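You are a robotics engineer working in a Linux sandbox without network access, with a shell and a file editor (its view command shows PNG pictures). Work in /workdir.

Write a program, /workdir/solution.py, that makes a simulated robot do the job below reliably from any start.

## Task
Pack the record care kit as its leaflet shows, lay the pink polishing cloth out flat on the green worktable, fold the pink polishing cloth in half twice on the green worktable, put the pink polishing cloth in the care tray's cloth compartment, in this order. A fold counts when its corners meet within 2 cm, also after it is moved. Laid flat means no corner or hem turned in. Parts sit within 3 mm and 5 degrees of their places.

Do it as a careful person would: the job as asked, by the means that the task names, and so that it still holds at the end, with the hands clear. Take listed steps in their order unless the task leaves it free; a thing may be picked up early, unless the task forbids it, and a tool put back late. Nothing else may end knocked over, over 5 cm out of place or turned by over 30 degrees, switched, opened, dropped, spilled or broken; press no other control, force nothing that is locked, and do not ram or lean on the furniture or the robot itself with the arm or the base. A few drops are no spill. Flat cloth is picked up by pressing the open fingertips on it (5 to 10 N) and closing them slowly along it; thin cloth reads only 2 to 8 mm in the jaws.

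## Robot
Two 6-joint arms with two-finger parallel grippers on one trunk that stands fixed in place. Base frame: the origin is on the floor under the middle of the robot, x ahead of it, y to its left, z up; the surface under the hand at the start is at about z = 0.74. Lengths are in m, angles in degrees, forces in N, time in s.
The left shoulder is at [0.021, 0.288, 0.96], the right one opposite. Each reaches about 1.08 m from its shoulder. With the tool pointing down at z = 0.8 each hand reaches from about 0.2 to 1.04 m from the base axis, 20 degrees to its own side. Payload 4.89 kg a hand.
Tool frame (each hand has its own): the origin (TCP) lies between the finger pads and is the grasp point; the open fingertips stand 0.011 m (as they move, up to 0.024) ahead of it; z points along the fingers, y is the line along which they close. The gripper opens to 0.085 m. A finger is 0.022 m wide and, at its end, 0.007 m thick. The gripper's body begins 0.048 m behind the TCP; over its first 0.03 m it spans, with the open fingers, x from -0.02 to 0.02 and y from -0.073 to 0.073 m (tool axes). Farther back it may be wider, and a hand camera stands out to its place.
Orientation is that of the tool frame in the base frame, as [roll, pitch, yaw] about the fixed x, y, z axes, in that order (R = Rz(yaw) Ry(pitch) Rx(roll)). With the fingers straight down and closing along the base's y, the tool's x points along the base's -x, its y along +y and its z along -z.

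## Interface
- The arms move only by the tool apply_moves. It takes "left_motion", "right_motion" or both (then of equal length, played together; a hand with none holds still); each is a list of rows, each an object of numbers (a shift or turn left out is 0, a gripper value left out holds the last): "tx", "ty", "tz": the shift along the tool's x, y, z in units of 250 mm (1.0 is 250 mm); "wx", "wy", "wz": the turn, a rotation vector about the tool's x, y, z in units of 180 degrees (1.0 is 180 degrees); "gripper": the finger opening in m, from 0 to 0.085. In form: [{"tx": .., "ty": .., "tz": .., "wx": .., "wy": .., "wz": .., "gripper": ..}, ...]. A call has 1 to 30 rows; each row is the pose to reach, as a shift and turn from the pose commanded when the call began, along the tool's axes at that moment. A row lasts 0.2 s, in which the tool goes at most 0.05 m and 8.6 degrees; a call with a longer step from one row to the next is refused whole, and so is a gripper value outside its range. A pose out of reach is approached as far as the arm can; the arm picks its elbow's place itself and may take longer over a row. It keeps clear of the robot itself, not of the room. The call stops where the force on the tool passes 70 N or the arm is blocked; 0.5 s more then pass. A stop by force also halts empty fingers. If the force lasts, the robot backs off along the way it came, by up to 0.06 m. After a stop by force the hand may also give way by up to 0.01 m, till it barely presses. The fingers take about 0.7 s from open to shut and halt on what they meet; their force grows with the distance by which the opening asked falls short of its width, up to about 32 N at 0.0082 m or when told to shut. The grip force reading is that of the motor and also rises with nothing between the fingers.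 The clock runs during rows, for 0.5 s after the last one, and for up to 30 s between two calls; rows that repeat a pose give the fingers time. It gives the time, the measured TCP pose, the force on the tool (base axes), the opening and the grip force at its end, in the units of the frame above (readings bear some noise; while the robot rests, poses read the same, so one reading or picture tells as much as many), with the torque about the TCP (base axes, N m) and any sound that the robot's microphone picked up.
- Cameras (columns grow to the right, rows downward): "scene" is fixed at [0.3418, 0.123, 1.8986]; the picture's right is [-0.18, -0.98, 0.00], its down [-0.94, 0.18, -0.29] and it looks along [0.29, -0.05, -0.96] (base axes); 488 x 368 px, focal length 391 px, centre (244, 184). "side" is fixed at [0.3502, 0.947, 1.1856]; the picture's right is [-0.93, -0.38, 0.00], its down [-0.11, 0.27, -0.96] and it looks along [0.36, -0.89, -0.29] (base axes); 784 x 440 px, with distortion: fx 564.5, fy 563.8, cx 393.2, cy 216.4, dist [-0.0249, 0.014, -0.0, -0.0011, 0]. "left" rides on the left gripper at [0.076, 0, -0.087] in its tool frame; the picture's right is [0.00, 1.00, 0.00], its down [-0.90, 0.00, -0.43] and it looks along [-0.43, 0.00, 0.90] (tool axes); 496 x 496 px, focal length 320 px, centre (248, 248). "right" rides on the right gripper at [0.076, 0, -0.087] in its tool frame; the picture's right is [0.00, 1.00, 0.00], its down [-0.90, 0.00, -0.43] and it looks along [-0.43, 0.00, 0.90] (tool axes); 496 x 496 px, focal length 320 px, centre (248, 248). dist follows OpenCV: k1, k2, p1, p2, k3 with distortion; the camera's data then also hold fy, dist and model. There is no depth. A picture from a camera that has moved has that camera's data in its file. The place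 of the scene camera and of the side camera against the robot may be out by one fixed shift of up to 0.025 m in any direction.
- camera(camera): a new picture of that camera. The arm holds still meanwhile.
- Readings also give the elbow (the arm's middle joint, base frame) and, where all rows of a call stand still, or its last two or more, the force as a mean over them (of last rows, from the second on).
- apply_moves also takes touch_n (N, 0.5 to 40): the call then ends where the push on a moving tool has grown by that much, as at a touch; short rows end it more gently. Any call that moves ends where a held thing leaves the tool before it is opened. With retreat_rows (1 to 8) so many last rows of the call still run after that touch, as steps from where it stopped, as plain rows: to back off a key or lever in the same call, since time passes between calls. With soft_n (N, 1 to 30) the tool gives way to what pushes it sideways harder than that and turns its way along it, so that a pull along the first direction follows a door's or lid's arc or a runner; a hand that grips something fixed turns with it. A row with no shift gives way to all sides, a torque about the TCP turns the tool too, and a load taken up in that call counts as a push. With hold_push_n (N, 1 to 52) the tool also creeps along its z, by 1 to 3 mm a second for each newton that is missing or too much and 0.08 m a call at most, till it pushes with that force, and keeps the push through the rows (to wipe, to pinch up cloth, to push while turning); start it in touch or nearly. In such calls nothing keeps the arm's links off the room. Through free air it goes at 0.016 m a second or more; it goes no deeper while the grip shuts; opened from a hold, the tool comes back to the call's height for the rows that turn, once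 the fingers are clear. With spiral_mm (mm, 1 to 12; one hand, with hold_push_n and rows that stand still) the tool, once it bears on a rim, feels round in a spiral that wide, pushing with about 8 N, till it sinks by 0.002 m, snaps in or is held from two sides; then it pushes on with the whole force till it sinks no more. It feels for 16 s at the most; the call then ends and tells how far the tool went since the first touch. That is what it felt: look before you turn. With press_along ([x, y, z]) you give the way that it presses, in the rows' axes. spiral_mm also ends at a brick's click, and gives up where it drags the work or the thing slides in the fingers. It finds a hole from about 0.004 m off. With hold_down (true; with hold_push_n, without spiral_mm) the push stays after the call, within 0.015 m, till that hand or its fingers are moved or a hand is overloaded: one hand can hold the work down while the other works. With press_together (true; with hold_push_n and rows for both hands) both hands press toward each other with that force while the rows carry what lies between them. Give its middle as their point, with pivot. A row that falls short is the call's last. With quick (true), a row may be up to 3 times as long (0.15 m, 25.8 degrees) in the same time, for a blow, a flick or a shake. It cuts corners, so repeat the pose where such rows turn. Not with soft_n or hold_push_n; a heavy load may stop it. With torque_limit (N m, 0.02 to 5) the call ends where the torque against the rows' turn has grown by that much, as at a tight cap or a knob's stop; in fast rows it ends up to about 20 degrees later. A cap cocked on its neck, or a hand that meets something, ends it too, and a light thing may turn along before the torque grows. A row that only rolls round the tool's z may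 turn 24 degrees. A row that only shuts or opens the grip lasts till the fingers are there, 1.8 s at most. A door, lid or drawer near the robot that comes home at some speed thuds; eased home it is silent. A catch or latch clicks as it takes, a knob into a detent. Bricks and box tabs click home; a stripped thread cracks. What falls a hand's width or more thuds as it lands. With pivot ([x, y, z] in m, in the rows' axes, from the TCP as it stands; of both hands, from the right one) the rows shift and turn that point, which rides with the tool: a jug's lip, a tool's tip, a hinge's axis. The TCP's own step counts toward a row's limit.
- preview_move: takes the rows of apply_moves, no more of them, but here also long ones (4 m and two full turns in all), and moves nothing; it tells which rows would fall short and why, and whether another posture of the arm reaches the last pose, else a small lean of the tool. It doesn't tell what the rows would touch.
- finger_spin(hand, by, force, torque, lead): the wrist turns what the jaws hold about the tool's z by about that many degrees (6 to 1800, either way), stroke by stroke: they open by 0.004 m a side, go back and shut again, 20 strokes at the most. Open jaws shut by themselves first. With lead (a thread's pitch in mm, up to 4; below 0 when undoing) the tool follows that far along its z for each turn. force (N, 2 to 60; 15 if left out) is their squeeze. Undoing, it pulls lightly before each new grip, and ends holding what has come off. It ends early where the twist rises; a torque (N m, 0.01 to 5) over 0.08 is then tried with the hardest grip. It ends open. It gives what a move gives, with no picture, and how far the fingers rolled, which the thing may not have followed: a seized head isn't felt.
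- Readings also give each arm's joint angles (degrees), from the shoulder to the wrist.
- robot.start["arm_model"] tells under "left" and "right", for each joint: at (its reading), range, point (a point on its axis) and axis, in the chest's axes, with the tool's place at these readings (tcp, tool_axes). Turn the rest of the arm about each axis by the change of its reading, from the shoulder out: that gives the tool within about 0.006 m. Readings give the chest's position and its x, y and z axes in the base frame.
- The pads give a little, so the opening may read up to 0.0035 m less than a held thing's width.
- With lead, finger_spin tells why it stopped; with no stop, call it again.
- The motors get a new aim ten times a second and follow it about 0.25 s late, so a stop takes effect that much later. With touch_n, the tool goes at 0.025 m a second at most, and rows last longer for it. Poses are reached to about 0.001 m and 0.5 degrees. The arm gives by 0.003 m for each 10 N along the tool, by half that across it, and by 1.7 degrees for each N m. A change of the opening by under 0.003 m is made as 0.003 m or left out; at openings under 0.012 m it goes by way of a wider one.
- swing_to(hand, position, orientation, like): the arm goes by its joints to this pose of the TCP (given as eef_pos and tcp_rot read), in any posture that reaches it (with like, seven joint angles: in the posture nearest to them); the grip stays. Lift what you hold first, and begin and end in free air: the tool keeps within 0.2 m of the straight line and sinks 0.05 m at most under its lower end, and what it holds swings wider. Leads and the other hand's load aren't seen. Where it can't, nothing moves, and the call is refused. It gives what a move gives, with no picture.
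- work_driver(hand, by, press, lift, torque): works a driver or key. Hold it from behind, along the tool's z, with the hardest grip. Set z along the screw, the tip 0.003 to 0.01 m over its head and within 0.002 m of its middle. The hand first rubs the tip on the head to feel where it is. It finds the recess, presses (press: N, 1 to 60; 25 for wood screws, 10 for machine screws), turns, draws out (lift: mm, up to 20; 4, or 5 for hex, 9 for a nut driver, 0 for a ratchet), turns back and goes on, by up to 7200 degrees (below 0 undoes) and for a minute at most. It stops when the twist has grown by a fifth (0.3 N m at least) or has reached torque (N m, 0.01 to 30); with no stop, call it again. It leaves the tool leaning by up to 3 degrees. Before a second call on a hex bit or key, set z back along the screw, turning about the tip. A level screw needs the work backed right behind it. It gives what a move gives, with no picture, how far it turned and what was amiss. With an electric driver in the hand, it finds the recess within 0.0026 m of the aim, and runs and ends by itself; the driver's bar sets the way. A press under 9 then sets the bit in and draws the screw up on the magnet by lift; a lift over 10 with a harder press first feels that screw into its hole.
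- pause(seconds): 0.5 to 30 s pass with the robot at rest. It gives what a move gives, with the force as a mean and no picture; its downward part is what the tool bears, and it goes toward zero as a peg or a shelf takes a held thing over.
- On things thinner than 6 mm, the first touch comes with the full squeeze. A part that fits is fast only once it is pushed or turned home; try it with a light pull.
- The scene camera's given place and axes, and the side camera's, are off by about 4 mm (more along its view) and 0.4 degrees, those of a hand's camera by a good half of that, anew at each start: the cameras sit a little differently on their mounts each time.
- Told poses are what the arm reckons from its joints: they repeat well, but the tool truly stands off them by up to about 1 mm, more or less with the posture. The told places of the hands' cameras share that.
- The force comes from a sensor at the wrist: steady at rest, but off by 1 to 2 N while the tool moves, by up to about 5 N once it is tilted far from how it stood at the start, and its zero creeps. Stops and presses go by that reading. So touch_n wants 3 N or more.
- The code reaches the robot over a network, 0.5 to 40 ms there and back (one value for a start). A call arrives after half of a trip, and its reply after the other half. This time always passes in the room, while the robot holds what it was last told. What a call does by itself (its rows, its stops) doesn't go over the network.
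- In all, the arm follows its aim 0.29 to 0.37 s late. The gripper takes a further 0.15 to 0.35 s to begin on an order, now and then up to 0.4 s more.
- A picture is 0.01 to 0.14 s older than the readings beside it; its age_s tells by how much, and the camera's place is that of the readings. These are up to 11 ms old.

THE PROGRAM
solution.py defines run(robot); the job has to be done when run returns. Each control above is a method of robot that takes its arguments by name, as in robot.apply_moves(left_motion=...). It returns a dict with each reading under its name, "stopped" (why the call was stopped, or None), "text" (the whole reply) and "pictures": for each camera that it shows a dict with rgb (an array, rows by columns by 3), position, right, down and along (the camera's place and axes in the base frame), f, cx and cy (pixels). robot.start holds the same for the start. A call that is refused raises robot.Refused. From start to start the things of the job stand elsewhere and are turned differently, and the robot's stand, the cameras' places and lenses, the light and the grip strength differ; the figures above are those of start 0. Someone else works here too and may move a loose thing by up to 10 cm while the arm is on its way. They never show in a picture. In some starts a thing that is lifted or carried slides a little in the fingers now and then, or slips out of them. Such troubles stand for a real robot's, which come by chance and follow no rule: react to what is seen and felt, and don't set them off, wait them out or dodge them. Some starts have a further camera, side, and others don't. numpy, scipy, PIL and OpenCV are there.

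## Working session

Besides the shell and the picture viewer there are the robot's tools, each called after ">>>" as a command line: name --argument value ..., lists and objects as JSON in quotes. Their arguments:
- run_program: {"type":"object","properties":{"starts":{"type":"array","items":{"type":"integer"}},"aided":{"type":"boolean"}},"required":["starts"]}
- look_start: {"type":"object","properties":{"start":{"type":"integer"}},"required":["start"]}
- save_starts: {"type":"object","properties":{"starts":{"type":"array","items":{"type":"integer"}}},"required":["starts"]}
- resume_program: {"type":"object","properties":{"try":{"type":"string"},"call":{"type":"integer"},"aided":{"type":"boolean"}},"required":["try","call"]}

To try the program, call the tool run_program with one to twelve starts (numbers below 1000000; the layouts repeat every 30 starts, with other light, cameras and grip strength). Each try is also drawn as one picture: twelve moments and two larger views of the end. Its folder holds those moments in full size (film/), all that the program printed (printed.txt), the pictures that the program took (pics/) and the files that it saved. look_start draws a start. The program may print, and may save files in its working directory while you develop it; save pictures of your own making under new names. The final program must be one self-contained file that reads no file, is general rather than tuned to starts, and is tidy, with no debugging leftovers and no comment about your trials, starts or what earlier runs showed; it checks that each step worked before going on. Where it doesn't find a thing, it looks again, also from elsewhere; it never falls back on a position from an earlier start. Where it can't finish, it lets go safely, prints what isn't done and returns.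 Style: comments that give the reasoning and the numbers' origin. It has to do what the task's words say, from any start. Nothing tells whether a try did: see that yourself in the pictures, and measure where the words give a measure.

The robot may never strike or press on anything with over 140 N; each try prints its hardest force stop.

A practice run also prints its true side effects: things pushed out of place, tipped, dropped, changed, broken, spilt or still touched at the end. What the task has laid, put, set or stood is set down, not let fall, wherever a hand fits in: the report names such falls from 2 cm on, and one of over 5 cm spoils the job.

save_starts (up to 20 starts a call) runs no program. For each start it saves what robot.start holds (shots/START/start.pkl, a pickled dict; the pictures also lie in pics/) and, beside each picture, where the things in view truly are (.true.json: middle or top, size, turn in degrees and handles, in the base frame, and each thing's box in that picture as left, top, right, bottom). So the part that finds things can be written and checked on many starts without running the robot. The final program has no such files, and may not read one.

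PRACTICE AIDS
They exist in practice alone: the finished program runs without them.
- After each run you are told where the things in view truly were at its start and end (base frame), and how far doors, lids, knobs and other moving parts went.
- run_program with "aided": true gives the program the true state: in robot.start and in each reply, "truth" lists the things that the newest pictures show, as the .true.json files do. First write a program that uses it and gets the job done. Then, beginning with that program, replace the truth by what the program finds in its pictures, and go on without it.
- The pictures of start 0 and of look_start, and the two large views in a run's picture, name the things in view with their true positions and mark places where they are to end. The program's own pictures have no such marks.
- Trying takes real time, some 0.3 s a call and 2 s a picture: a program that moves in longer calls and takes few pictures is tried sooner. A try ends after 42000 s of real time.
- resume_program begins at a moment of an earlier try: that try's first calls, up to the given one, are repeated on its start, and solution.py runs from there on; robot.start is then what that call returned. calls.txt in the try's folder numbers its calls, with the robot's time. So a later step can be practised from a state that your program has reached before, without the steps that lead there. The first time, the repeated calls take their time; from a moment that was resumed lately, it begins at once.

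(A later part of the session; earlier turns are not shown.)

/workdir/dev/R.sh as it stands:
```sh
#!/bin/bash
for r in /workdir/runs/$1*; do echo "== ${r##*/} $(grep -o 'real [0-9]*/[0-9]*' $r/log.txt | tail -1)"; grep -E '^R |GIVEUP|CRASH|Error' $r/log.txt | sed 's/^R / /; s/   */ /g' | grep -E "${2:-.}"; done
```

>>> run_program --starts '[960,962,965,968,970,972,975,977,979,982,985,988]' --aided true

```text
start 960: the program ran to its end; ended at 664 s after 389 calls; force stops 0; side effects: none; picture: runs/071_start960/film.png
truly, at the start (base frame, m): record care tray middle [0.677, -0.2, 0.761], turned -90.0 degrees; blue cleaner bottle middle [0.448, 0.067, 0.788], turned -36.0 degrees; orange cleaner bottle middle [0.53, -0.385, 0.776], turned -93.0 degrees; yellow stylus brush middle [0.54, -0.08, 0.774], turned -18.0 degrees; silver record weight middle [0.465, -0.03, 0.768], turned -87.0 degrees; black stylus scale middle [0.465, -0.365, 0.76], turned -84.0 degrees; walnut record brush middle [0.462, -0.221, 0.765], turned -85.0 degrees; green bubble level middle [0.448, -0.094, 0.76], turned -167.0 degrees; brass spindle adapter middle [0.53, -0.31, 0.765], turned -88.0 degrees; red stylus box middle [0.521, -0.135, 0.762], turned 92.0 degrees; purple stylus gel pot middle [0.533, -0.232, 0.762], turned -95.0 degrees; pink polishing cloth middle [0.775, 0.305, 0.758], its own corners [[0.811, 0.41, 0.741], [0.788, 0.335, 0.741], [0.833, 0.23, 0.741], [0.701, 0.235, 0.772]], 26% lying open; green worktable top [0.72, -0.18, 0.74], turned -90.0 degrees; care tray's cloth compartment top [0.677, -0.079, 0.755], turned -90.0 degrees; beige work board middle [0.605, -0.2, 0.744], turned -90.0 degrees; care kit leaflet middle [1.095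, 0.27, 0.975], turned -90.0 degrees
truly, at the end (base frame, m): record care tray middle [0.677, -0.2, 0.761], turned -90.0 degrees; blue cleaner bottle middle [0.734, -0.255, 0.802], turned -21.0 degrees; orange cleaner bottle middle [0.53, -0.385, 0.776], turned -93.0 degrees; yellow stylus brush middle [0.54, -0.08, 0.774], turned -18.0 degrees; silver record weight middle [0.675, -0.265, 0.774], turned -84.0 degrees; black stylus scale middle [0.465, -0.365, 0.76], turned -84.0 degrees; walnut record brush middle [0.462, -0.221, 0.765], turned -85.0 degrees; green bubble level middle [0.448, -0.094, 0.76], turned -167.0 degrees; brass spindle adapter middle [0.53, -0.31, 0.765], turned -88.0 degrees; red stylus box middle [0.521, -0.135, 0.762], turned 92.0 degrees; purple stylus gel pot middle [0.533, -0.232, 0.762], turned -95.0 degrees; pink polishing cloth middle [0.522, 0.238, 0.751], its own corners [[0.423, 0.128, 0.741], [0.451, 0.277, 0.743], [0.616, 0.277, 0.755], [0.492, 0.248, 0.747]], 37% lying open; green worktable top [0.72, -0.18, 0.74], turned -90.0 degrees; care tray's cloth compartment top [0.677, -0.079, 0.755], turned -90.0 degrees

start 962: the program ran to its end; ended at 270 s after 163 calls; force stops 0; side effects: none; picture: runs/071_start962/film.png
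truly, at the start (base frame, m): record care tray middle [0.727, -0.15, 0.761], turned -90.0 degrees; blue cleaner bottle middle [0.641, 0.119, 0.788], turned 103.0 degrees; orange cleaner bottle middle [0.569, -0.325, 0.776], turned 73.0 degrees; yellow stylus brush middle [0.58, -0.032, 0.774], turned -90.0 degrees; silver record weight middle [0.499, 0.164, 0.759], turned -108.0 degrees; black stylus scale middle [0.515, -0.315, 0.76], turned -84.0 degrees; walnut record brush middle [0.515, -0.19, 0.765], turned -94.0 degrees; green bubble level middle [0.49, -0.017, 0.76], turned -22.0 degrees; brass spindle adapter middle [0.58, -0.26, 0.765], turned -88.0 degrees; red stylus box middle [0.597, -0.105, 0.762], turned -64.0 degrees; purple stylus gel pot middle [0.589, -0.175, 0.762], turned -104.0 degrees; pink polishing cloth middle [0.798, 0.383, 0.759], its own corners [[0.818, 0.485, 0.741], [0.821, 0.392, 0.741], [0.855, 0.278, 0.741], [0.72, 0.408, 0.741]], 30% lying open; green worktable top [0.77, -0.13, 0.74], turned -90.0 degrees; care tray's cloth compartment top [0.727, -0.029, 0.755], turned -90.0 degrees; beige work board middle [0.655, -0.15, 0.744], turned -90.0 degrees
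truly, at the end (base frame, m): record care tray middle [0.727, -0.15, 0.761], turned -90.0 degrees; blue cleaner bottle middle [0.785, -0.205, 0.802], turned 112.0 degrees; orange cleaner bottle middle [0.569, -0.325, 0.776], turned 73.0 degrees; yellow stylus brush middle [0.58, -0.032, 0.774], turned -90.0 degrees; silver record weight middle [0.725, -0.215, 0.774], turned -108.0 degrees; black stylus scale middle [0.515, -0.315, 0.76], turned -84.0 degrees; walnut record brush middle [0.515, -0.19, 0.765], turned -94.0 degrees; green bubble level middle [0.49, -0.017, 0.76], turned -22.0 degrees; brass spindle adapter middle [0.58, -0.26, 0.765], turned -88.0 degrees; red stylus box middle [0.597, -0.105, 0.762], turned -64.0 degrees; purple stylus gel pot middle [0.589, -0.175, 0.762], turned -104.0 degrees; pink polishing cloth middle [0.725, -0.02, 0.759], its own corners [[0.664, 0.043, 0.76], [0.667, 0.043, 0.759], [0.663, 0.039, 0.757], [0.662, 0.031, 0.756]], 26% lying open; green worktable top [0.77, -0.13, 0.74], turned -90.0 degrees; care tray's cloth compartment top [0.727, -0.029, 0.755], turned -90.0 degrees; beige work board middle [0.655, -0.15, 0.744], turned -90.0 degrees

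start 965: the program ran to its end; ended at 651 s after 350 calls; force stops 0; side effects: none; picture: runs/071_start965/film.png
truly, at the start (base frame, m): record care tray middle [0.577, -0.15, 0.761], turned -90.0 degrees; blue cleaner bottle middle [0.45, 0.159, 0.788], turned -166.0 degrees; orange cleaner bottle middle [0.43, -0.335, 0.776], turned -93.0 degrees; yellow stylus brush middle [0.456, -0.012, 0.774], turned -178.0 degrees; silver record weight middle [0.316, -0.002, 0.765], turned 1.0 degrees; black stylus scale middle [0.356, -0.36, 0.76], turned -13.0 degrees; walnut record brush middle [0.365, -0.19, 0.765], turned -94.0 degrees; green bubble level middle [0.39, -0.098, 0.76], turned -35.0 degrees; brass spindle adapter middle [0.43, -0.26, 0.765], turned -88.0 degrees; red stylus box middle [0.448, -0.098, 0.762], turned -121.0 degrees; purple stylus gel pot middle [0.433, -0.182, 0.762], turned -95.0 degrees; pink polishing cloth middle [0.65, 0.363, 0.757], its own corners [[0.63, 0.474, 0.741], [0.673, 0.396, 0.741], [0.744, 0.309, 0.741], [0.552, 0.339, 0.741]], 32% lying open; green worktable top [0.62, -0.13, 0.74], turned -90.0 degrees; care tray's cloth compartment top [0.577, -0.029, 0.755], turned -90.0 degrees; beige work board middle [0.505, -0.15, 0.744], turned -90.0 degrees
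truly, at the end (base frame, m): record care tray middle [0.577, -0.15, 0.761], turned -90.0 degrees; blue cleaner bottle middle [0.635, -0.205, 0.802], turned -157.0 degrees; orange cleaner bottle middle [0.43, -0.335, 0.776], turned -93.0 degrees; yellow stylus brush middle [0.456, -0.012, 0.774], turned -178.0 degrees; silver record weight middle [0.575, -0.215, 0.774], turned -1.0 degrees; black stylus scale middle [0.356, -0.36, 0.76], turned -13.0 degrees; walnut record brush middle [0.365, -0.19, 0.765], turned -94.0 degrees; green bubble level middle [0.39, -0.098, 0.76], turned -35.0 degrees; brass spindle adapter middle [0.43, -0.26, 0.765], turned -88.0 degrees; red stylus box middle [0.448, -0.098, 0.762], turned -121.0 degrees; purple stylus gel pot middle [0.433, -0.182, 0.762], turned -95.0 degrees; pink polishing cloth middle [0.691, 0.283, 0.748], its own corners [[0.694, 0.361, 0.741], [0.736, 0.13, 0.751], [0.548, 0.224, 0.753], [0.663, 0.367, 0.742]], 63% lying open; green worktable top [0.62, -0.13, 0.74], turned -90.0 degrees; care tray's cloth compartment top [0.577, -0.029, 0.755], turned -90.0 degrees; care kit leaflet middle [0.999, 0.277, 0.975], turned -89.0 degrees

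start 968: the program ran to its end; ended at 289 s after 177 calls; force stops 0; side effects: none; picture: runs/071_start968/film.png
truly, at the start (base frame, m): record care tray middle [0.577, -0.2, 0.761], turned -90.0 degrees; blue cleaner bottle middle [0.428, 0.098, 0.758], turned -180.0 degrees; orange cleaner bottle middle [0.43, -0.385, 0.776], turned -93.0 degrees; yellow stylus brush middle [0.43, -0.082, 0.774], turned -90.0 degrees; silver record weight middle [0.322, -0.013, 0.766], turned 14.0 degrees; black stylus scale middle [0.359, -0.427, 0.758], turned -156.0 degrees; walnut record brush middle [0.365, -0.24, 0.765], turned -94.0 degrees; green bubble level middle [0.32, -0.086, 0.756], turned -101.0 degrees; brass spindle adapter middle [0.43, -0.31, 0.765], turned -88.0 degrees; red stylus box middle [0.42, -0.128, 0.762], turned -131.0 degrees; purple stylus gel pot middle [0.433, -0.232, 0.762], turned -95.0 degrees; pink polishing cloth middle [0.675, 0.321, 0.756], its own corners [[0.704, 0.432, 0.742], [0.715, 0.345, 0.744], [0.736, 0.227, 0.741], [0.58, 0.34, 0.741]], 33% lying open; green worktable top [0.62, -0.18, 0.74], turned -90.0 degrees; care tray's cloth compartment top [0.577, -0.079, 0.755], turned -90.0 degrees; beige work board middle [0.505, -0.2, 0.744], turned -90.0 degrees; care kit leaflet middle [1.008, 0.258, 0.975], turned -90.0 degrees
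truly, at the end (base frame, m): record care tray middle [0.577, -0.2, 0.761], turned -90.0 degrees; blue cleaner bottle middle [0.635, -0.255, 0.802], turned 71.0 degrees; orange cleaner bottle middle [0.43, -0.385, 0.776], turned -93.0 degrees; yellow stylus brush middle [0.43, -0.082, 0.774], turned -90.0 degrees; silver record weight middle [0.575, -0.265, 0.774], turned 10.0 degrees; black stylus scale middle [0.359, -0.428, 0.758], turned -156.0 degrees; walnut record brush middle [0.365, -0.24, 0.765], turned -94.0 degrees; green bubble level middle [0.32, -0.086, 0.756], turned -101.0 degrees; brass spindle adapter middle [0.43, -0.31, 0.765], turned -88.0 degrees; red stylus box middle [0.42, -0.128, 0.762], turned -131.0 degrees; purple stylus gel pot middle [0.433, -0.232, 0.762], turned -95.0 degrees; pink polishing cloth middle [0.577, -0.071, 0.759], its own corners [[0.519, -0.008, 0.766], [0.52, -0.006, 0.76], [0.517, -0.01, 0.757], [0.516, -0.017, 0.756]], 27% lying open; green worktable top [0.62, -0.18, 0.74], turned -90.0 degrees; care tray's cloth compartment top [0.577, -0.079, 0.755], turned -90.0 degrees; beige work board middle [0.505, -0.2, 0.744], turned -90.0 degrees

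start 970: the program ran to its end; ended at 744 s after 409 calls; force stops 0; side effects: none; picture: runs/071_start970/film.png
truly, at the start (base frame, m): record care tray middle [0.627, -0.25, 0.761], turned -90.0 degrees; blue cleaner bottle middle [0.456, 0.03, 0.788], turned -10.0 degrees; orange cleaner bottle middle [0.493, -0.441, 0.776], turned 138.0 degrees; yellow stylus brush middle [0.467, -0.116, 0.774], turned -18.0 degrees; silver record weight middle [0.538, 0.018, 0.759], turned 19.0 degrees; black stylus scale middle [0.419, -0.485, 0.757], turned -157.0 degrees; walnut record brush middle [0.415, -0.29, 0.765], turned -94.0 degrees; green bubble level middle [0.422, -0.12, 0.76], turned -74.0 degrees; brass spindle adapter middle [0.494, -0.374, 0.765], turned 107.0 degrees; red stylus box middle [0.494, -0.17, 0.762], turned 175.0 degrees; purple stylus gel pot middle [0.483, -0.282, 0.762], turned -95.0 degrees; pink polishing cloth middle [0.752, 0.314, 0.759], its own corners [[0.754, 0.42, 0.741], [0.775, 0.334, 0.741], [0.814, 0.24, 0.741], [0.793, 0.354, 0.76]], 25% lying open; green worktable top [0.67, -0.23, 0.74], turned -90.0 degrees; care tray's cloth compartment top [0.627, -0.129, 0.755], turned -90.0 degrees; beige work board middle [0.555, -0.25, 0.744], turned -90.0 degrees; care kit leaflet middle [1.051, 0.184, 0.975], turned -91.0 degrees
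truly, at the end (base frame, m): record care tray middle [0.627, -0.25, 0.761], turned -90.0 degrees; blue cleaner bottle middle [0.685, -0.305, 0.802], turned 4.0 degrees; orange cleaner bottle middle [0.493, -0.441, 0.776], turned 138.0 degrees; yellow stylus brush middle [0.467, -0.116, 0.774], turned -18.0 degrees; silver record weight middle [0.625, -0.315, 0.774], turned 23.0 degrees; black stylus scale middle [0.419, -0.485, 0.757], turned -158.0 degrees; walnut record brush middle [0.415, -0.29, 0.765], turned -94.0 degrees; green bubble level middle [0.422, -0.12, 0.76], turned -74.0 degrees; brass spindle adapter middle [0.494, -0.374, 0.765], turned 107.0 degrees; red stylus box middle [0.494, -0.17, 0.762], turned 175.0 degrees; purple stylus gel pot middle [0.483, -0.282, 0.762], turned -95.0 degrees; pink polishing cloth middle [0.628, -0.121, 0.76], its own corners [[0.574, -0.056, 0.765], [0.572, -0.061, 0.778], [0.567, -0.066, 0.761], [0.584, -0.067, 0.757]], 26% lying open; green worktable top [0.67, -0.23, 0.74], turned -90.0 degrees; care tray's cloth compartment top [0.627, -0.129, 0.755], turned -90.0 degrees; beige work board middle [0.555, -0.25, 0.744], turned -90.0 degrees

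start 972: the program ran to its end; ended at 299 s after 179 calls; force stops 0; side effects: none; picture: runs/071_start972/film.png
truly, at the start (base frame, m): record care tray middle [0.534, -0.21, 0.761], turned 94.0 degrees; blue cleaner bottle middle [0.466, 0.149, 0.788], turned -174.0 degrees; orange cleaner bottle middle [0.38, -0.335, 0.776], turned -93.0 degrees; yellow stylus brush middle [0.366, -0.007, 0.774], turned -1.0 degrees; silver record weight middle [0.306, 0.046, 0.768], turned -168.0 degrees; black stylus scale middle [0.315, -0.315, 0.76], turned -84.0 degrees; walnut record brush middle [0.315, -0.19, 0.765], turned -94.0 degrees; green bubble level middle [0.289, -0.069, 0.76], turned 53.0 degrees; brass spindle adapter middle [0.38, -0.26, 0.765], turned -88.0 degrees; red stylus box middle [0.38, -0.098, 0.762], turned -85.0 degrees; purple stylus gel pot middle [0.383, -0.182, 0.762], turned -95.0 degrees; pink polishing cloth middle [0.549, 0.413, 0.759], its own corners [[0.547, 0.527, 0.743], [0.581, 0.445, 0.741], [0.634, 0.348, 0.741], [0.474, 0.373, 0.741]], 30% lying open; green worktable top [0.57, -0.13, 0.74], turned -90.0 degrees; care tray's cloth compartment top [0.543, -0.331, 0.755], turned 94.0 degrees; beige work board middle [0.455, -0.15, 0.744], turned -90.0 degrees; care kit leaflet middle [0.956, 0.309, 0.975], turned -90.0 degrees
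truly, at the end (base frame, m): record care tray middle [0.534, -0.21, 0.761], turned 94.0 degrees; blue cleaner bottle middle [0.473, -0.159, 0.802], turned 39.0 degrees; orange cleaner bottle middle [0.38, -0.335, 0.776], turned -93.0 degrees; yellow stylus brush middle [0.366, -0.007, 0.774], turned -1.0 degrees; silver record weight middle [0.531, -0.145, 0.774], turned -173.0 degrees; black stylus scale middle [0.315, -0.315, 0.76], turned -84.0 degrees; walnut record brush middle [0.315, -0.19, 0.765], turned -94.0 degrees; green bubble level middle [0.289, -0.069, 0.76], turned 53.0 degrees; brass spindle adapter middle [0.38, -0.26, 0.765], turned -88.0 degrees; red stylus box middle [0.38, -0.098, 0.762], turned -85.0 degrees; purple stylus gel pot middle [0.383, -0.182, 0.762], turned -95.0 degrees; pink polishing cloth middle [0.552, -0.328, 0.759], its own corners [[0.609, -0.263, 0.768], [0.609, -0.267, 0.759], [0.607, -0.263, 0.758], [0.601, -0.263, 0.756]], 26% lying open; green worktable top [0.57, -0.13, 0.74], turned -90.0 degrees; care tray's cloth compartment top [0.543, -0.331, 0.755], turned 94.0 degrees; beige work board middle [0.455, -0.15, 0.744], turned -90.0 degrees

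start 975: the program ran to its end; ended at 271 s after 164 calls; force stops 0; side effects: none; picture: runs/071_start975/film.png
truly, at the start (base frame, m): record care tray middle [0.627, -0.239, 0.761], turned -89.0 degrees; blue cleaner bottle middle [0.475, -0.029, 0.796], turned -9.0 degrees; orange cleaner bottle middle [0.482, -0.425, 0.776], turned -92.0 degrees; yellow stylus brush middle [0.479, -0.122, 0.774], turned -89.0 degrees; silver record weight middle [0.401, -0.028, 0.768], turned -152.0 degrees; black stylus scale middle [0.41, -0.469, 0.758], turned 39.0 degrees; walnut record brush middle [0.416, -0.281, 0.765], turned -93.0 degrees; green bubble level middle [0.371, -0.189, 0.757], turned -117.0 degrees; brass spindle adapter middle [0.482, -0.35, 0.765], turned -87.0 degrees; red stylus box middle [0.48, -0.188, 0.762], turned -84.0 degrees; purple stylus gel pot middle [0.484, -0.272, 0.762], turned -94.0 degrees; pink polishing cloth middle [0.701, 0.292, 0.759], its own corners [[0.699, 0.399, 0.741], [0.713, 0.31, 0.741], [0.784, 0.222, 0.741], [0.629, 0.262, 0.741]], 30% lying open; green worktable top [0.67, -0.23, 0.74], turned -90.0 degrees; care tray's cloth compartment top [0.626, -0.118, 0.755], turned -89.0 degrees; beige work board middle [0.555, -0.239, 0.744], turned -89.0 degrees; care kit leaflet middle [1.053, 0.193, 0.975], turned -90.0 degrees
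truly, at the end (base frame, m): record care tray middle [0.627, -0.239, 0.761], turned -89.0 degrees; blue cleaner bottle middle [0.686, -0.293, 0.802], turned 4.0 degrees; orange cleaner bottle middle [0.482, -0.425, 0.776], turned -92.0 degrees; yellow stylus brush middle [0.479, -0.122, 0.774], turned -89.0 degrees; silver record weight middle [0.626, -0.304, 0.774], turned -153.0 degrees; black stylus scale middle [0.41, -0.469, 0.758], turned 39.0 degrees; walnut record brush middle [0.416, -0.281, 0.765], turned -93.0 degrees; green bubble level middle [0.371, -0.189, 0.757], turned -117.0 degrees; brass spindle adapter middle [0.482, -0.35, 0.765], turned -87.0 degrees; red stylus box middle [0.48, -0.188, 0.762], turned -84.0 degrees; purple stylus gel pot middle [0.484, -0.272, 0.762], turned -94.0 degrees; pink polishing cloth middle [0.621, -0.108, 0.759], its own corners [[0.557, -0.049, 0.76], [0.561, -0.044, 0.76], [0.561, -0.047, 0.757], [0.561, -0.056, 0.756]], 27% lying open; green worktable top [0.67, -0.23, 0.74], turned -90.0 degrees; care tray's cloth compartment top [0.626, -0.118, 0.755], turned -89.0 degrees; beige work board middle [0.555, -0.239, 0.744], turned -89.0 degrees

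start 977: the program ran to its end; ended at 421 s after 258 calls; force stops 0; side effects: none; picture: runs/071_start977/film.png
truly, at the start (base frame, m): record care tray middle [0.527, -0.25, 0.761], turned -90.0 degrees; blue cleaner bottle middle [0.33, 0.024, 0.788], turned -160.0 degrees; orange cleaner bottle middle [0.363, -0.415, 0.776], turned 89.0 degrees; yellow stylus brush middle [0.38, -0.132, 0.774], turned -90.0 degrees; silver record weight middle [0.36, -0.066, 0.768], turned -12.0 degrees; black stylus scale middle [0.326, -0.529, 0.751], turned -144.0 degrees; walnut record brush middle [0.315, -0.29, 0.765], turned -94.0 degrees; green bubble level middle [0.315, -0.175, 0.76], turned -91.0 degrees; brass spindle adapter middle [0.38, -0.36, 0.765], turned -88.0 degrees; red stylus box middle [0.401, -0.175, 0.762], turned 81.0 degrees; purple stylus gel pot middle [0.383, -0.282, 0.762], turned -95.0 degrees; pink polishing cloth middle [0.562, 0.341, 0.757], its own corners [[0.565, 0.453, 0.741], [0.573, 0.364, 0.741], [0.639, 0.249, 0.741], [0.477, 0.326, 0.741]], 33% lying open; green worktable top [0.57, -0.23, 0.74], turned -90.0 degrees; care tray's cloth compartment top [0.527, -0.129, 0.755], turned -90.0 degrees; beige work board middle [0.455, -0.25, 0.744], turned -90.0 degrees; care kit leaflet middle [0.949, 0.22, 0.975], turned -89.0 degrees
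truly, at the end (base frame, m): record care tray middle [0.527, -0.25, 0.761], turned -90.0 degrees; blue cleaner bottle middle [0.586, -0.304, 0.802], turned -151.0 degrees; orange cleaner bottle middle [0.363, -0.415, 0.776], turned 89.0 degrees; yellow stylus brush middle [0.38, -0.132, 0.774], turned -90.0 degrees; silver record weight middle [0.525, -0.315, 0.774], turned -19.0 degrees; black stylus scale middle [0.326, -0.529, 0.751], turned -144.0 degrees; walnut record brush middle [0.315, -0.29, 0.765], turned -94.0 degrees; green bubble level middle [0.315, -0.175, 0.76], turned -91.0 degrees; brass spindle adapter middle [0.38, -0.36, 0.765], turned -88.0 degrees; red stylus box middle [0.401, -0.175, 0.762], turned 81.0 degrees; purple stylus gel pot middle [0.383, -0.282, 0.762], turned -95.0 degrees; pink polishing cloth middle [0.532, -0.123, 0.76], its own corners [[0.475, -0.063, 0.761], [0.49, -0.06, 0.773], [0.487, -0.051, 0.775], [0.49, -0.064, 0.757]], 26% lying open; green worktable top [0.57, -0.23, 0.74], turned -90.0 degrees; care tray's cloth compartment top [0.527, -0.129, 0.755], turned -90.0 degrees; beige work board middle [0.455, -0.25, 0.744], turned -90.0 degrees

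start 979: the program ran to its end; ended at 266 s after 166 calls; force stops 0; side effects: none; picture: runs/071_start979/film.png
truly, at the start (base frame, m): record care tray middle [0.627, -0.094, 0.761], turned -91.0 degrees; blue cleaner bottle middle [0.459, 0.118, 0.796], turned -73.0 degrees; orange cleaner bottle middle [0.478, -0.278, 0.776], turned -94.0 degrees; yellow stylus brush middle [0.481, 0.025, 0.774], turned -91.0 degrees; silver record weight middle [0.371, 0.072, 0.766], turned -146.0 degrees; black stylus scale middle [0.507, -0.371, 0.751], turned -33.0 degrees; walnut record brush middle [0.414, -0.132, 0.765], turned -95.0 degrees; green bubble level middle [0.393, -0.001, 0.76], turned -38.0 degrees; brass spindle adapter middle [0.479, -0.203, 0.765], turned -89.0 degrees; red stylus box middle [0.48, -0.041, 0.762], turned -86.0 degrees; purple stylus gel pot middle [0.483, -0.125, 0.762], turned -96.0 degrees; pink polishing cloth middle [0.718, 0.453, 0.757], its own corners [[0.735, 0.582, 0.744], [0.722, 0.47, 0.741], [0.798, 0.374, 0.743], [0.633, 0.437, 0.741]], 32% lying open; green worktable top [0.67, -0.08, 0.74], turned -90.0 degrees; care tray's cloth compartment top [0.628, 0.027, 0.755], turned -91.0 degrees; beige work board middle [0.555, -0.094, 0.744], turned -91.0 degrees; yellow kids t-shirt middle [0.783, -0.636, 0.772], its own corners (two of the hem, then the upper outer ends) [[0.704, -0.64, 0.741], [0.776, -0.632, 0.741], [0.832, -0.734, 0.741], [0.728, -0.559, 0.741]], the middle of its top edge [0.867, -0.658, 0.745], 20% lying open
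truly, at the end (base frame, m): record care tray middle [0.627, -0.094, 0.761], turned -91.0 degrees; blue cleaner bottle middle [0.684, -0.149, 0.802], turned -52.0 degrees; orange cleaner bottle middle [0.478, -0.278, 0.776], turned -94.0 degrees; yellow stylus brush middle [0.481, 0.025, 0.774], turned -91.0 degrees; silver record weight middle [0.624, -0.159, 0.774], turned -147.0 degrees; black stylus scale middle [0.507, -0.371, 0.751], turned -33.0 degrees; walnut record brush middle [0.414, -0.132, 0.765], turned -95.0 degrees; green bubble level middle [0.393, -0.001, 0.76], turned -38.0 degrees; brass spindle adapter middle [0.479, -0.203, 0.765], turned -89.0 degrees; red stylus box middle [0.48, -0.041, 0.762], turned -86.0 degrees; purple stylus gel pot middle [0.483, -0.125, 0.762], turned -96.0 degrees; pink polishing cloth middle [0.627, 0.037, 0.759], its own corners [[0.566, 0.099, 0.761], [0.57, 0.102, 0.759], [0.567, 0.098, 0.756], [0.566, 0.091, 0.756]], 27% lying open; green worktable top [0.67, -0.08, 0.74], turned -90.0 degrees; care tray's cloth compartment top [0.628, 0.027, 0.755], turned -91.0 degrees; beige work board middle [0.555, -0.094, 0.744], turned -91.0 degrees

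start 982: the program ran to its end; ended at 431 s after 244 calls; force stops 0; side effects: none; picture: runs/071_start982/film.png
truly, at the start (base frame, m): record care tray middle [0.627, -0.2, 0.761], turned -90.0 degrees; blue cleaner bottle middle [0.42, 0.091, 0.788], turned -120.0 degrees; orange cleaner bottle middle [0.476, -0.405, 0.776], turned -63.0 degrees; yellow stylus brush middle [0.468, -0.07, 0.774], turned -176.0 degrees; silver record weight middle [0.502, 0.072, 0.759], turned 176.0 degrees; black stylus scale middle [0.415, -0.365, 0.76], turned -84.0 degrees; walnut record brush middle [0.415, -0.24, 0.765], turned -94.0 degrees; green bubble level middle [0.418, -0.075, 0.76], turned 33.0 degrees; brass spindle adapter middle [0.48, -0.31, 0.765], turned -88.0 degrees; red stylus box middle [0.481, -0.171, 0.762], turned -4.0 degrees; purple stylus gel pot middle [0.483, -0.232, 0.762], turned -95.0 degrees; pink polishing cloth middle [0.751, 0.373, 0.757], its own corners [[0.706, 0.468, 0.741], [0.747, 0.395, 0.741], [0.857, 0.341, 0.741], [0.686, 0.316, 0.741]], 32% lying open; green worktable top [0.67, -0.18, 0.74], turned -90.0 degrees; care tray's cloth compartment top [0.627, -0.079, 0.755], turned -90.0 degrees; beige work board middle [0.555, -0.2, 0.744], turned -90.0 degrees; care kit leaflet middle [1.043, 0.208, 0.975], turned -91.0 degrees
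truly, at the end (base frame, m): record care tray middle [0.627, -0.2, 0.761], turned -90.0 degrees; blue cleaner bottle middle [0.684, -0.255, 0.802], turned -104.0 degrees; orange cleaner bottle middle [0.476, -0.405, 0.776], turned -63.0 degrees; yellow stylus brush middle [0.468, -0.07, 0.774], turned -176.0 degrees; silver record weight middle [0.625, -0.265, 0.774], turned 173.0 degrees; black stylus scale middle [0.415, -0.365, 0.76], turned -84.0 degrees; walnut record brush middle [0.415, -0.24, 0.765], turned -94.0 degrees; green bubble level middle [0.418, -0.075, 0.76], turned 33.0 degrees; brass spindle adapter middle [0.48, -0.31, 0.765], turned -88.0 degrees; red stylus box middle [0.481, -0.171, 0.762], turned -4.0 degrees; purple stylus gel pot middle [0.483, -0.232, 0.762], turned -95.0 degrees; pink polishing cloth middle [0.628, -0.072, 0.76], its own corners [[0.573, -0.003, 0.765], [0.573, -0.003, 0.756], [0.566, -0.016, 0.756], [0.579, -0.032, 0.762]], 27% lying open; green worktable top [0.67, -0.18, 0.74], turned -90.0 degrees; care tray's cloth compartment top [0.627, -0.079, 0.755], turned -90.0 degrees; beige work board middle [0.555, -0.2, 0.744], turned -90.0 degrees

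start 985: the program ran to its end; ended at 260 s after 164 calls; force stops 0; side effects: none; picture: runs/071_start985/film.png
truly, at the start (base frame, m): record care tray middle [0.627, -0.2, 0.761], turned -90.0 degrees; blue cleaner bottle middle [0.413, 0.093, 0.788], turned -72.0 degrees; orange cleaner bottle middle [0.48, -0.385, 0.776], turned -93.0 degrees; yellow stylus brush middle [0.48, -0.082, 0.774], turned -90.0 degrees; silver record weight middle [0.392, -0.042, 0.768], turned -129.0 degrees; black stylus scale middle [0.475, -0.476, 0.751], turned 109.0 degrees; walnut record brush middle [0.415, -0.24, 0.765], turned -94.0 degrees; green bubble level middle [0.415, -0.125, 0.76], turned -91.0 degrees; brass spindle adapter middle [0.477, -0.294, 0.765], turned -122.0 degrees; red stylus box middle [0.496, -0.133, 0.762], turned 66.0 degrees; purple stylus gel pot middle [0.483, -0.232, 0.762], turned -95.0 degrees; pink polishing cloth middle [0.691, 0.396, 0.758], its own corners [[0.677, 0.505, 0.741], [0.708, 0.416, 0.741], [0.782, 0.34, 0.741], [0.597, 0.379, 0.741]], 32% lying open; green worktable top [0.67, -0.18, 0.74], turned -90.0 degrees; care tray's cloth compartment top [0.627, -0.079, 0.755], turned -90.0 degrees; beige work board middle [0.555, -0.2, 0.744], turned -90.0 degrees; care kit leaflet middle [1.053, 0.271, 0.975], turned -90.0 degrees
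truly, at the end (base frame, m): record care tray middle [0.627, -0.2, 0.761], turned -90.0 degrees; blue cleaner bottle middle [0.685, -0.255, 0.802], turned -58.0 degrees; orange cleaner bottle middle [0.48, -0.385, 0.776], turned -93.0 degrees; yellow stylus brush middle [0.48, -0.082, 0.774], turned -90.0 degrees; silver record weight middle [0.624, -0.265, 0.774], turned -131.0 degrees; black stylus scale middle [0.475, -0.476, 0.751], turned 109.0 degrees; walnut record brush middle [0.415, -0.24, 0.765], turned -94.0 degrees; green bubble level middle [0.415, -0.125, 0.76], turned -91.0 degrees; brass spindle adapter middle [0.477, -0.294, 0.765], turned -122.0 degrees; red stylus box middle [0.496, -0.133, 0.762], turned 66.0 degrees; purple stylus gel pot middle [0.483, -0.232, 0.762], turned -95.0 degrees; pink polishing cloth middle [0.626, -0.071, 0.759], its own corners [[0.563, -0.009, 0.759], [0.567, -0.007, 0.758], [0.566, -0.011, 0.756], [0.565, -0.02, 0.756]], 27% lying open; green worktable top [0.67, -0.18, 0.74], turned -90.0 degrees; care tray's cloth compartment top [0.627, -0.079, 0.755], turned -90.0 degrees; beige work board middle [0.555, -0.2, 0.744], turned -90.0 degrees

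start 988: the program ran to its end; ended at 272 s after 162 calls; force stops 0; side effects: none; picture: runs/071_start988/film.png
truly, at the start (base frame, m): record care tray middle [0.62, -0.322, 0.761], turned 88.0 degrees; blue cleaner bottle middle [0.474, 0.126, 0.788], turned -115.0 degrees; orange cleaner bottle middle [0.489, -0.342, 0.776], turned 34.0 degrees; yellow stylus brush middle [0.484, -0.027, 0.774], turned -91.0 degrees; silver record weight middle [0.373, 0.142, 0.759], turned 5.0 degrees; black stylus scale middle [0.435, -0.363, 0.76], turned -85.0 degrees; walnut record brush middle [0.416, -0.184, 0.765], turned -95.0 degrees; green bubble level middle [0.418, -0.069, 0.76], turned -92.0 degrees; brass spindle adapter middle [0.479, -0.255, 0.765], turned -89.0 degrees; red stylus box middle [0.486, -0.122, 0.762], turned -24.0 degrees; purple stylus gel pot middle [0.484, -0.177, 0.762], turned -96.0 degrees; pink polishing cloth middle [0.744, 0.413, 0.757], its own corners [[0.705, 0.526, 0.741], [0.757, 0.467, 0.743], [0.851, 0.405, 0.741], [0.665, 0.339, 0.741]], 35% lying open; green worktable top [0.67, -0.13, 0.74], turned -90.0 degrees; care tray's cloth compartment top [0.617, -0.442, 0.755], turned 88.0 degrees; beige work board middle [0.556, -0.146, 0.744], turned -91.0 degrees
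truly, at the end (base frame, m): record care tray middle [0.62, -0.322, 0.761], turned 88.0 degrees; blue cleaner bottle middle [0.563, -0.265, 0.802], turned 97.0 degrees; orange cleaner bottle middle [0.489, -0.342, 0.776], turned 34.0 degrees; yellow stylus brush middle [0.484, -0.027, 0.774], turned -91.0 degrees; silver record weight middle [0.624, -0.256, 0.774], turned 8.0 degrees; black stylus scale middle [0.435, -0.363, 0.76], turned -85.0 degrees; walnut record brush middle [0.416, -0.184, 0.765], turned -95.0 degrees; green bubble level middle [0.418, -0.069, 0.76], turned -92.0 degrees; brass spindle adapter middle [0.479, -0.255, 0.765], turned -89.0 degrees; red stylus box middle [0.486, -0.122, 0.762], turned -24.0 degrees; purple stylus gel pot middle [0.484, -0.177, 0.762], turned -96.0 degrees; pink polishing cloth middle [0.624, -0.438, 0.759], its own corners [[0.687, -0.379, 0.76], [0.687, -0.383, 0.758], [0.685, -0.376, 0.757], [0.675, -0.375, 0.756]], 27% lying open; green worktable top [0.67, -0.13, 0.74], turned -90.0 degrees; care tray's cloth compartment top [0.617, -0.442, 0.755], turned 88.0 degrees; beige work board middle [0.556, -0.146, 0.744], turned -91.0 degrees; yellow kids t-shirt middle [0.783, -0.685, 0.772], its own corners (two of the hem, then the upper outer ends) [[0.704, -0.69, 0.741], [0.776, -0.681, 0.741], [0.833, -0.784, 0.741], [0.729, -0.609, 0.741]], the middle of its top edge [0.867, -0.708, 0.745], 20% lying open
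```

```bash
cd /workdir; dev/R.sh 071
```

```text
== 071_start960 real 2/1574
 lay_flat open 1.0 area 0.995 real 778
 strip True v44 far -11 -22 near -2 -3 top 21 spans [134. 263.] real 871
 raise_arch [ 2. -13.] gap 3.6
 clamp_arch True 4.4
 quarter True v49 | al -1 3 -8 lat -15 -4 1 dz 8 -7 -8 top 22 | err 24 spans [132.7 135.8] real 1006
 stowgrip True 4.4
 tray v53 | al 37 28 26 lat 11 18 12 dz 16 0 -1 top 34 | err 42 spans [142.4 151.8] real 1085
 put_away False
GIVEUP dev time
== 071_start962 real 1/703
 lay_flat open 1.0 area 0.987 real 297
 strip True v27 far -6 -2 near -3 -1 top 13 spans [134. 261.] real 408
 raise_arch [ 3. -12.] gap 4.4
 clamp_arch True 4.4
 quarter True v32 | al 2 -1 -13 lat -5 0 4 dz -1 -3 -4 top 20 | err 18 spans [132.2 133.9] real 591
 stowgrip True 4.8
 tray v36 | al 3 -2 -5 lat -1 -4 -11 dz -1 -3 -4 top 32 | err 13 spans [136.3 136.7] real 702
 put_away True
== 071_start965 real 1/1619
 lay_flat open 0.98 area 0.970 real 258
 strip True v26 far -8 -0 near -6 -2 top 13 spans [135. 264.] real 370
 raise_arch [ 1. -13.] gap 3.6
 clamp_arch True 4.4
 quarter False v31 | al 7 8 -10 lat -11 -11 -2 dz -1 -6 -9 top 29 | err 20 spans [132. 140.4] real 592
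GIVEUP dev time
== 071_start968 real 1/765
 lay_flat open 1.0 area 0.996 real 336
 strip True v29 far -7 -0 near -5 -2 top 13 spans [135. 263.] real 447
 raise_arch [ 3. -12.] gap 3.2
 clamp_arch True 4.0
 quarter True v34 | al 3 -0 -11 lat -5 -1 3 dz -6 -9 -10 top 19 | err 16 spans [133.2 134.7] real 666
 stowgrip True 4.8
 tray v38 | al 1 -2 -5 lat 2 -1 -8 dz -6 -9 -10 top 32 | err 14 spans [135.2 136.8] real 764
 put_away True
== 071_start970 real 2/1741
 lay_flat open 0.96 area 0.958 real 1377
 strip True v61 far 1 -1 near 31 -11 top 25 spans [133. 264.] real 1462
 raise_arch [ 2. -10.] gap 4.0
 clamp_arch True 4.4
 quarter True v66 | al 6 -15 -6 lat -3 -20 6 dz -12 -10 -8 top 22 | err 27 spans [133.9 135.1] real 1644
 stowgrip True 4.4
 tray v70 | al 3 10 -6 lat 4 -9 -3 dz -13 -21 -17 top 39 | err 25 spans [135.3 137.2] real 1739
 put_away True
== 071_start972 real 1/852
 lay_flat open 1.0 area 0.980 real 382
 strip True v31 far -7 -2 near -4 -2 top 14 spans [132. 263.] real 492
 raise_arch [ 2. -11.] gap 3.6
 clamp_arch True 4.4
 quarter True v36 | al 4 6 -7 lat -9 -6 -1 dz -9 -11 -12 top 22 | err 14 spans [133.2 135.7] real 705
 stowgrip True 4.4
 tray v40 | al -1 -2 -8 lat -4 0 2 dz -9 -10 -12 top 32 | err 14 spans [136.9 137.2] real 851
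 put_away True
== 071_start975 real 1/754
 lay_flat open 1.0 area 1.001 real 305
 strip True v28 far -4 -2 near -5 -2 top 13 spans [132. 261.] real 413
 raise_arch [ 3. -13.] gap 3.2
 clamp_arch True 4.0
 quarter True v33 | al 5 5 -13 lat -7 -6 0 dz -1 -3 -3 top 21 | err 20 spans [133.4 135. ] real 651
 stowgrip True 3.6
 tray v37 | al 5 4 2 lat 4 1 -8 dz 0 -3 -4 top 31 | err 13 spans [136.3 138.4] real 753
 put_away True
== 071_start977 real 1/1061
 lay_flat open 0.99 area 0.993 real 743
 strip True v39 far -0 -1 near 21 -9 top 17 spans [130. 262.] real 839
 raise_arch [ 2. -12.] gap 3.2
 clamp_arch True 4.0
 quarter True v44 | al 7 -14 -8 lat -2 -18 2 dz -3 -6 -5 top 15 | err 27 spans [130.2 135.5] real 987
 stowgrip True 4.3
 tray v48 | al -1 -1 -15 lat 9 -4 1 dz 2 -16 -12 top 35 | err 22 spans [139.6 140.1] real 1060
 put_away True
== 071_start979 real 1/740
 lay_flat open 0.98 area 0.969 real 292
 strip True v28 far -7 -2 near -2 -1 top 13 spans [134. 261.] real 403
 raise_arch [ 3. -11.] gap 3.1
 clamp_arch True 4.4
 quarter True v33 | al 4 2 -11 lat -7 -4 2 dz -3 -6 -5 top 21 | err 18 spans [133. 135.9] real 634
 stowgrip True 4.1
 tray v37 | al 5 1 -2 lat 2 -1 -8 dz -2 -5 -5 top 32 | err 12 spans [136.4 137.7] real 739
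 put_away True
== 071_start982 real 1/1111
 lay_flat open 0.98 area 0.970 real 799
 strip True v36 far 20 6 near -4 -3 top 19 spans [132. 258.] real 893
 raise_arch [ 5. -12.] gap 3.2
 clamp_arch True 4.0
 quarter True v41 | al 19 21 9 lat 3 -5 2 dz 3 -4 -4 top 21 | err 21 spans [131.5 133.3] real 1033
 stowgrip True 3.6
 tray v45 | al 2 2 -8 lat 30 30 19 dz 3 -6 -6 top 37 | err 30 spans [137. 140.5] real 1110
 put_away True
== 071_start985 real 1/712
 lay_flat open 1.0 area 0.992 real 271
 strip True v28 far -3 -2 near -2 -0 top 12 spans [134. 261.] real 387
 raise_arch [ 2. -13.] gap 3.4
 clamp_arch True 4.2
 quarter True v33 | al 6 5 -12 lat -9 -8 1 dz 0 -3 -3 top 26 | err 21 spans [133.7 135.7] real 602
 stowgrip True 4.2
 tray v37 | al 4 2 -1 lat 1 -3 -11 dz -1 -3 -3 top 35 | err 13 spans [136.7 137. ] real 711
 put_away True
== 071_start988 real 1/760
 lay_flat open 1.0 area 0.990 real 290
 strip True v27 far -10 -4 near -4 -1 top 12 spans [132. 261.] real 400
 raise_arch [ 3. -12.] gap 3.1
 clamp_arch True 4.0
 quarter True v32 | al 3 3 -12 lat -9 -1 6 dz 0 -4 -4 top 22 | err 21 spans [133.4 136.2] real 614
 stowgrip True 3.7
 tray v36 | al -1 -1 -11 lat -4 3 7 dz -2 -3 -4 top 31 | err 15 spans [138. 138.7] real 759
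 put_away True
```

```bash
cd /workdir; for s in 960 970 977 982 965 962; do echo == $s; grep -nE "pic v|> fold_once|< fold_once|R strip|R lay_flat|CLOTH see|PINCH" runs/071_start$s/log.txt | grep -B3 -A12 "R lay_flat" | cut -c1-150 | cut -d: -f2- | grep -v "scene\|side"; done; cat dev/tv.py
```

```text
== 960
CLOTH see 447,329,4 677,330,1 683,75,1 448,81,1 open 0.91 top 21 d 230 255 235 248 x 347 338
 [218] pic v041 right lay_flat:
CLOTH see 423,336,1 671,325,1 664,71,1 412,81,1 open 1.0 top 11 d 248 254 252 255 x 358 356
R lay_flat open 1.0 area 0.995 real 778
> fold_once 
  PINCH l 547,319 g46 lean0 -> 2.8; r 539,86 g46 lean0 -> 2.8;
< fold_once  -> None
 [234] pic v044 right 
CLOTH see 688,292,16 683,268,14 441,225,3 442,228,3 open 0.51 top 21 d 25 246 3 255 x 256 245
R strip True v44 far  -11  -22 near   -2   -3 top 21 spans [134. 263.] real 871
 [237] pic v045 left fold_twice:
 [244] pic v046 right fold_twice:
  PINCH r 596,150 g46 lean4 -> 3.6;
 [246] pic v047 left fold_twice:
== 970
CLOTH see 740,252,22 508,273,6 494,18,1 743,48,1 open 0.89 top 22 d 233 255 251 205 x 340 325
 [343] pic v058 right lay_flat:
CLOTH see 771,264,18 521,269,6 521,15,1 761,45,1 open 0.96 top 18 d 250 254 242 220 x 353 328
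R lay_flat open 0.96 area 0.958 real 1377
> fold_once 
  PINCH l 647,260 g46 lean0 -> 2.9; r 646,33 g46 lean0 -> 2.9;
< fold_once  -> None
 [359] pic v061 right 
CLOTH see 685,236,1 684,237,10 439,172,20 472,170,8 open 0.51 top 25 d 9 254 35 223 x 255 222
R strip True v61 far    1   -1 near   31  -11 top 25 spans [133. 264.] real 1462
 [362] pic v062 left fold_twice:
 [370] pic v063 right fold_twice:
  PINCH r 593,94 g46 lean4 -> 4.0;
 [372] pic v064 left fold_twice:
== 977
CLOTH see 501,5,1 494,261,1 747,264,7 750,23,1 open 0.96 top 14 d 256 253 241 250 x 357 350
 [192] pic v036 right lay_flat:
CLOTH see 527,7,1 519,260,1 774,267,5 780,16,1 open 0.99 top 11 d 253 255 251 253 x 359 357
R lay_flat open 0.99 area 0.993 real 743
> fold_once 
  PINCH l 647,252 g46 lean0 -> 2.9; r 653,18 g46 lean0 -> 2.9;
< fold_once  -> None
 [208] pic v039 right 
CLOTH see 444,166,10 688,239,4 688,238,2 466,163,10 open 0.51 top 17 d 255 2 234 22 x 255 235
R strip True v39 far   -0   -1 near   21   -9 top 17 spans [130. 262.] real 839
 [211] pic v040 left fold_twice:
 [219] pic v041 right fold_twice:
  PINCH r 595,93 g46 lean4 -> 3.2;
 [221] pic v042 left fold_twice:
== 982
CLOTH see 756,321,1 766,85,4 532,58,11 507,303,1 open 0.91 top 20 d 236 236 246 250 x 346 339
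 [178] pic v033 right lay_flat:
CLOTH see 775,333,1 794,83,1 545,62,10 522,304,1 open 0.98 top 13 d 251 250 243 255 x 356 350
R lay_flat open 0.98 area 0.970 real 799
> fold_once 
  PINCH l 649,313 g46 lean0 -> 2.8; r 669,83 g46 lean0 -> 2.8;
< fold_once  -> None
 [194] pic v036 right 
CLOTH see 686,299,3 440,229,9 443,233,10 668,288,3 open 0.51 top 19 d 256 5 232 21 x 252 236
R strip True v36 far   20    6 near   -4   -3 top 19 spans [132. 258.] real 893
 [197] pic v037 left fold_twice:
 [205] pic v038 right fold_twice:
  PINCH r 596,156 g46 lean4 -> 3.2;
 [207] pic v039 left fold_twice:
== 965
 [85] pic v023 right lay_flat:
CLOTH see 482,357,2 738,366,1 755,118,9 505,102,3 open 0.98 top 10 d 256 249 251 256 x 363 352
R lay_flat open 0.98 area 0.970 real 258
> fold_once 
  PINCH l 609,351 g46 lean0 -> 2.9; r 627,118 g46 lean0 -> 2.9;
< fold_once  -> None
 [101] pic v026 right 
CLOTH see 692,344,6 684,342,4 439,276,1 444,279,5 open 0.52 top 13 d 8 254 7 256 x 262 248
R strip True v26 far   -8   -0 near   -6   -2 top 13 spans [135. 264.] real 370
 [104] pic v027 left fold_twice:
 [112] pic v028 right fold_twice:
  PINCH r 596,198 g46 lean4 -> 3.6;
 [114] pic v029 left fold_twice:
== 962
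CLOTH see 536,369,1 790,372,6 795,128,1 556,111,1 open 0.98 top 17 d 254 244 240 259 x 354 351
 [97] pic v024 right lay_flat:
CLOTH see 568,370,1 824,376,5 836,126,1 584,113,1 open 1.0 top 11 d 256 250 252 257 x 362 356
R lay_flat open 1.0 area 0.987 real 297
> fold_once 
  PINCH l 696,364 g46 lean0 -> 2.8; r 710,131 g46 lean0 -> 2.8;
< fold_once  -> None
 [113] pic v027 right 
CLOTH see 738,343,2 733,340,1 485,277,2 488,279,3 open 0.52 top 13 d 6 256 4 258 x 261 252
R strip True v27 far   -6   -2 near   -3   -1 top 13 spans [134. 261.] real 408
 [116] pic v028 left fold_twice:
 [124] pic v029 right fold_twice:
  PINCH r 640,199 g46 lean4 -> 4.4;
 [126] pic v030 left fold_twice:
"""tv.py cols RUN:n ... : straightened top views (x up, y left) with the true corners marked"""
import sys,os; from util import *
ims=[];lab=[]
for a in sys.argv[2:]:
    run,ns=a.split(':')
    for n in ns.split(','):
        d=load(f'/workdir/runs/{run}/v{int(n):03d}.pkl'); p=d['pic']; im=p['rgb']
        L=open(f'/workdir/runs/{run}/log.txt').read().split('\n'); i=[k for k,l in enumerate(L) if f'pic v{int(n):03d}' in l][0]
        l=next(l for l in L[i:] if l.startswith('CLOTH')); C=np.array([[float(x) for x in w.split(',')] for w in l.split()[2:6]])/1000
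        r,g,b=np.moveaxis(im.astype(float)+10,-1,0); m=(r>1.3*g)&(b>.95*g)&(r>1.15*b); m=cv2.morphologyEx(m.astype('u1'),cv2.MORPH_OPEN,np.ones((9,9))); y,x=np.nonzero(m)
        ray=p['along']+(np.median(x)-p['cx'])/p['f']*np.array(p['right'])+(np.median(y)-p['cy'])/p['f']*np.array(p['down']); z0=.745+.015*(C[:,2].min()>.012); c=p['position']+ray*(z0-p['position'][2])/ray[2]
        S=float(os.environ.get('SPAN',.22)); u=(np.arange(390)-195)*S/390; P=np.dstack([c[0]-u[:,None]+0*u,c[1]-u[None]+0*u[:,None],np.full((390,390),z0)])-p['position']; z=P@p['along']
        o=cv2.remap(im,(p['cx']+p['f']*(P@p['right'])/z).astype('f4'),(p['cy']+p['f']*(P@p['down'])/z).astype('f4'),cv2.INTER_CUBIC); o=(255*np.clip((o/255.-.12)*1.45,0,1)).astype('u1').copy()
        for k,q in enumerate(C):
            xy=(int(195-(q[1]-c[1])*390/S),int(195-(q[0]-c[0])*390/S)); cv2.circle(o,xy,2,[(255,255,0),(0,255,255),(0,0,255),(0,0,0)][k],-1)
        ims.append(o); lab.append(f'{run[4:]} v{n}')
sheet(ims,int(sys.argv[1]),labels=lab)
```

```bash
cd /workdir/dev; SPAN=0.34 python tv.py 4 071_start960:41 071_start970:58 071_start977:36 071_start982:33 071_start960:44 071_start970:61 071_start977:39 071_start982:36 071_start962:27 071_start965:26 071_start975:28 071_start988:27
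```

```text
(no output)
```

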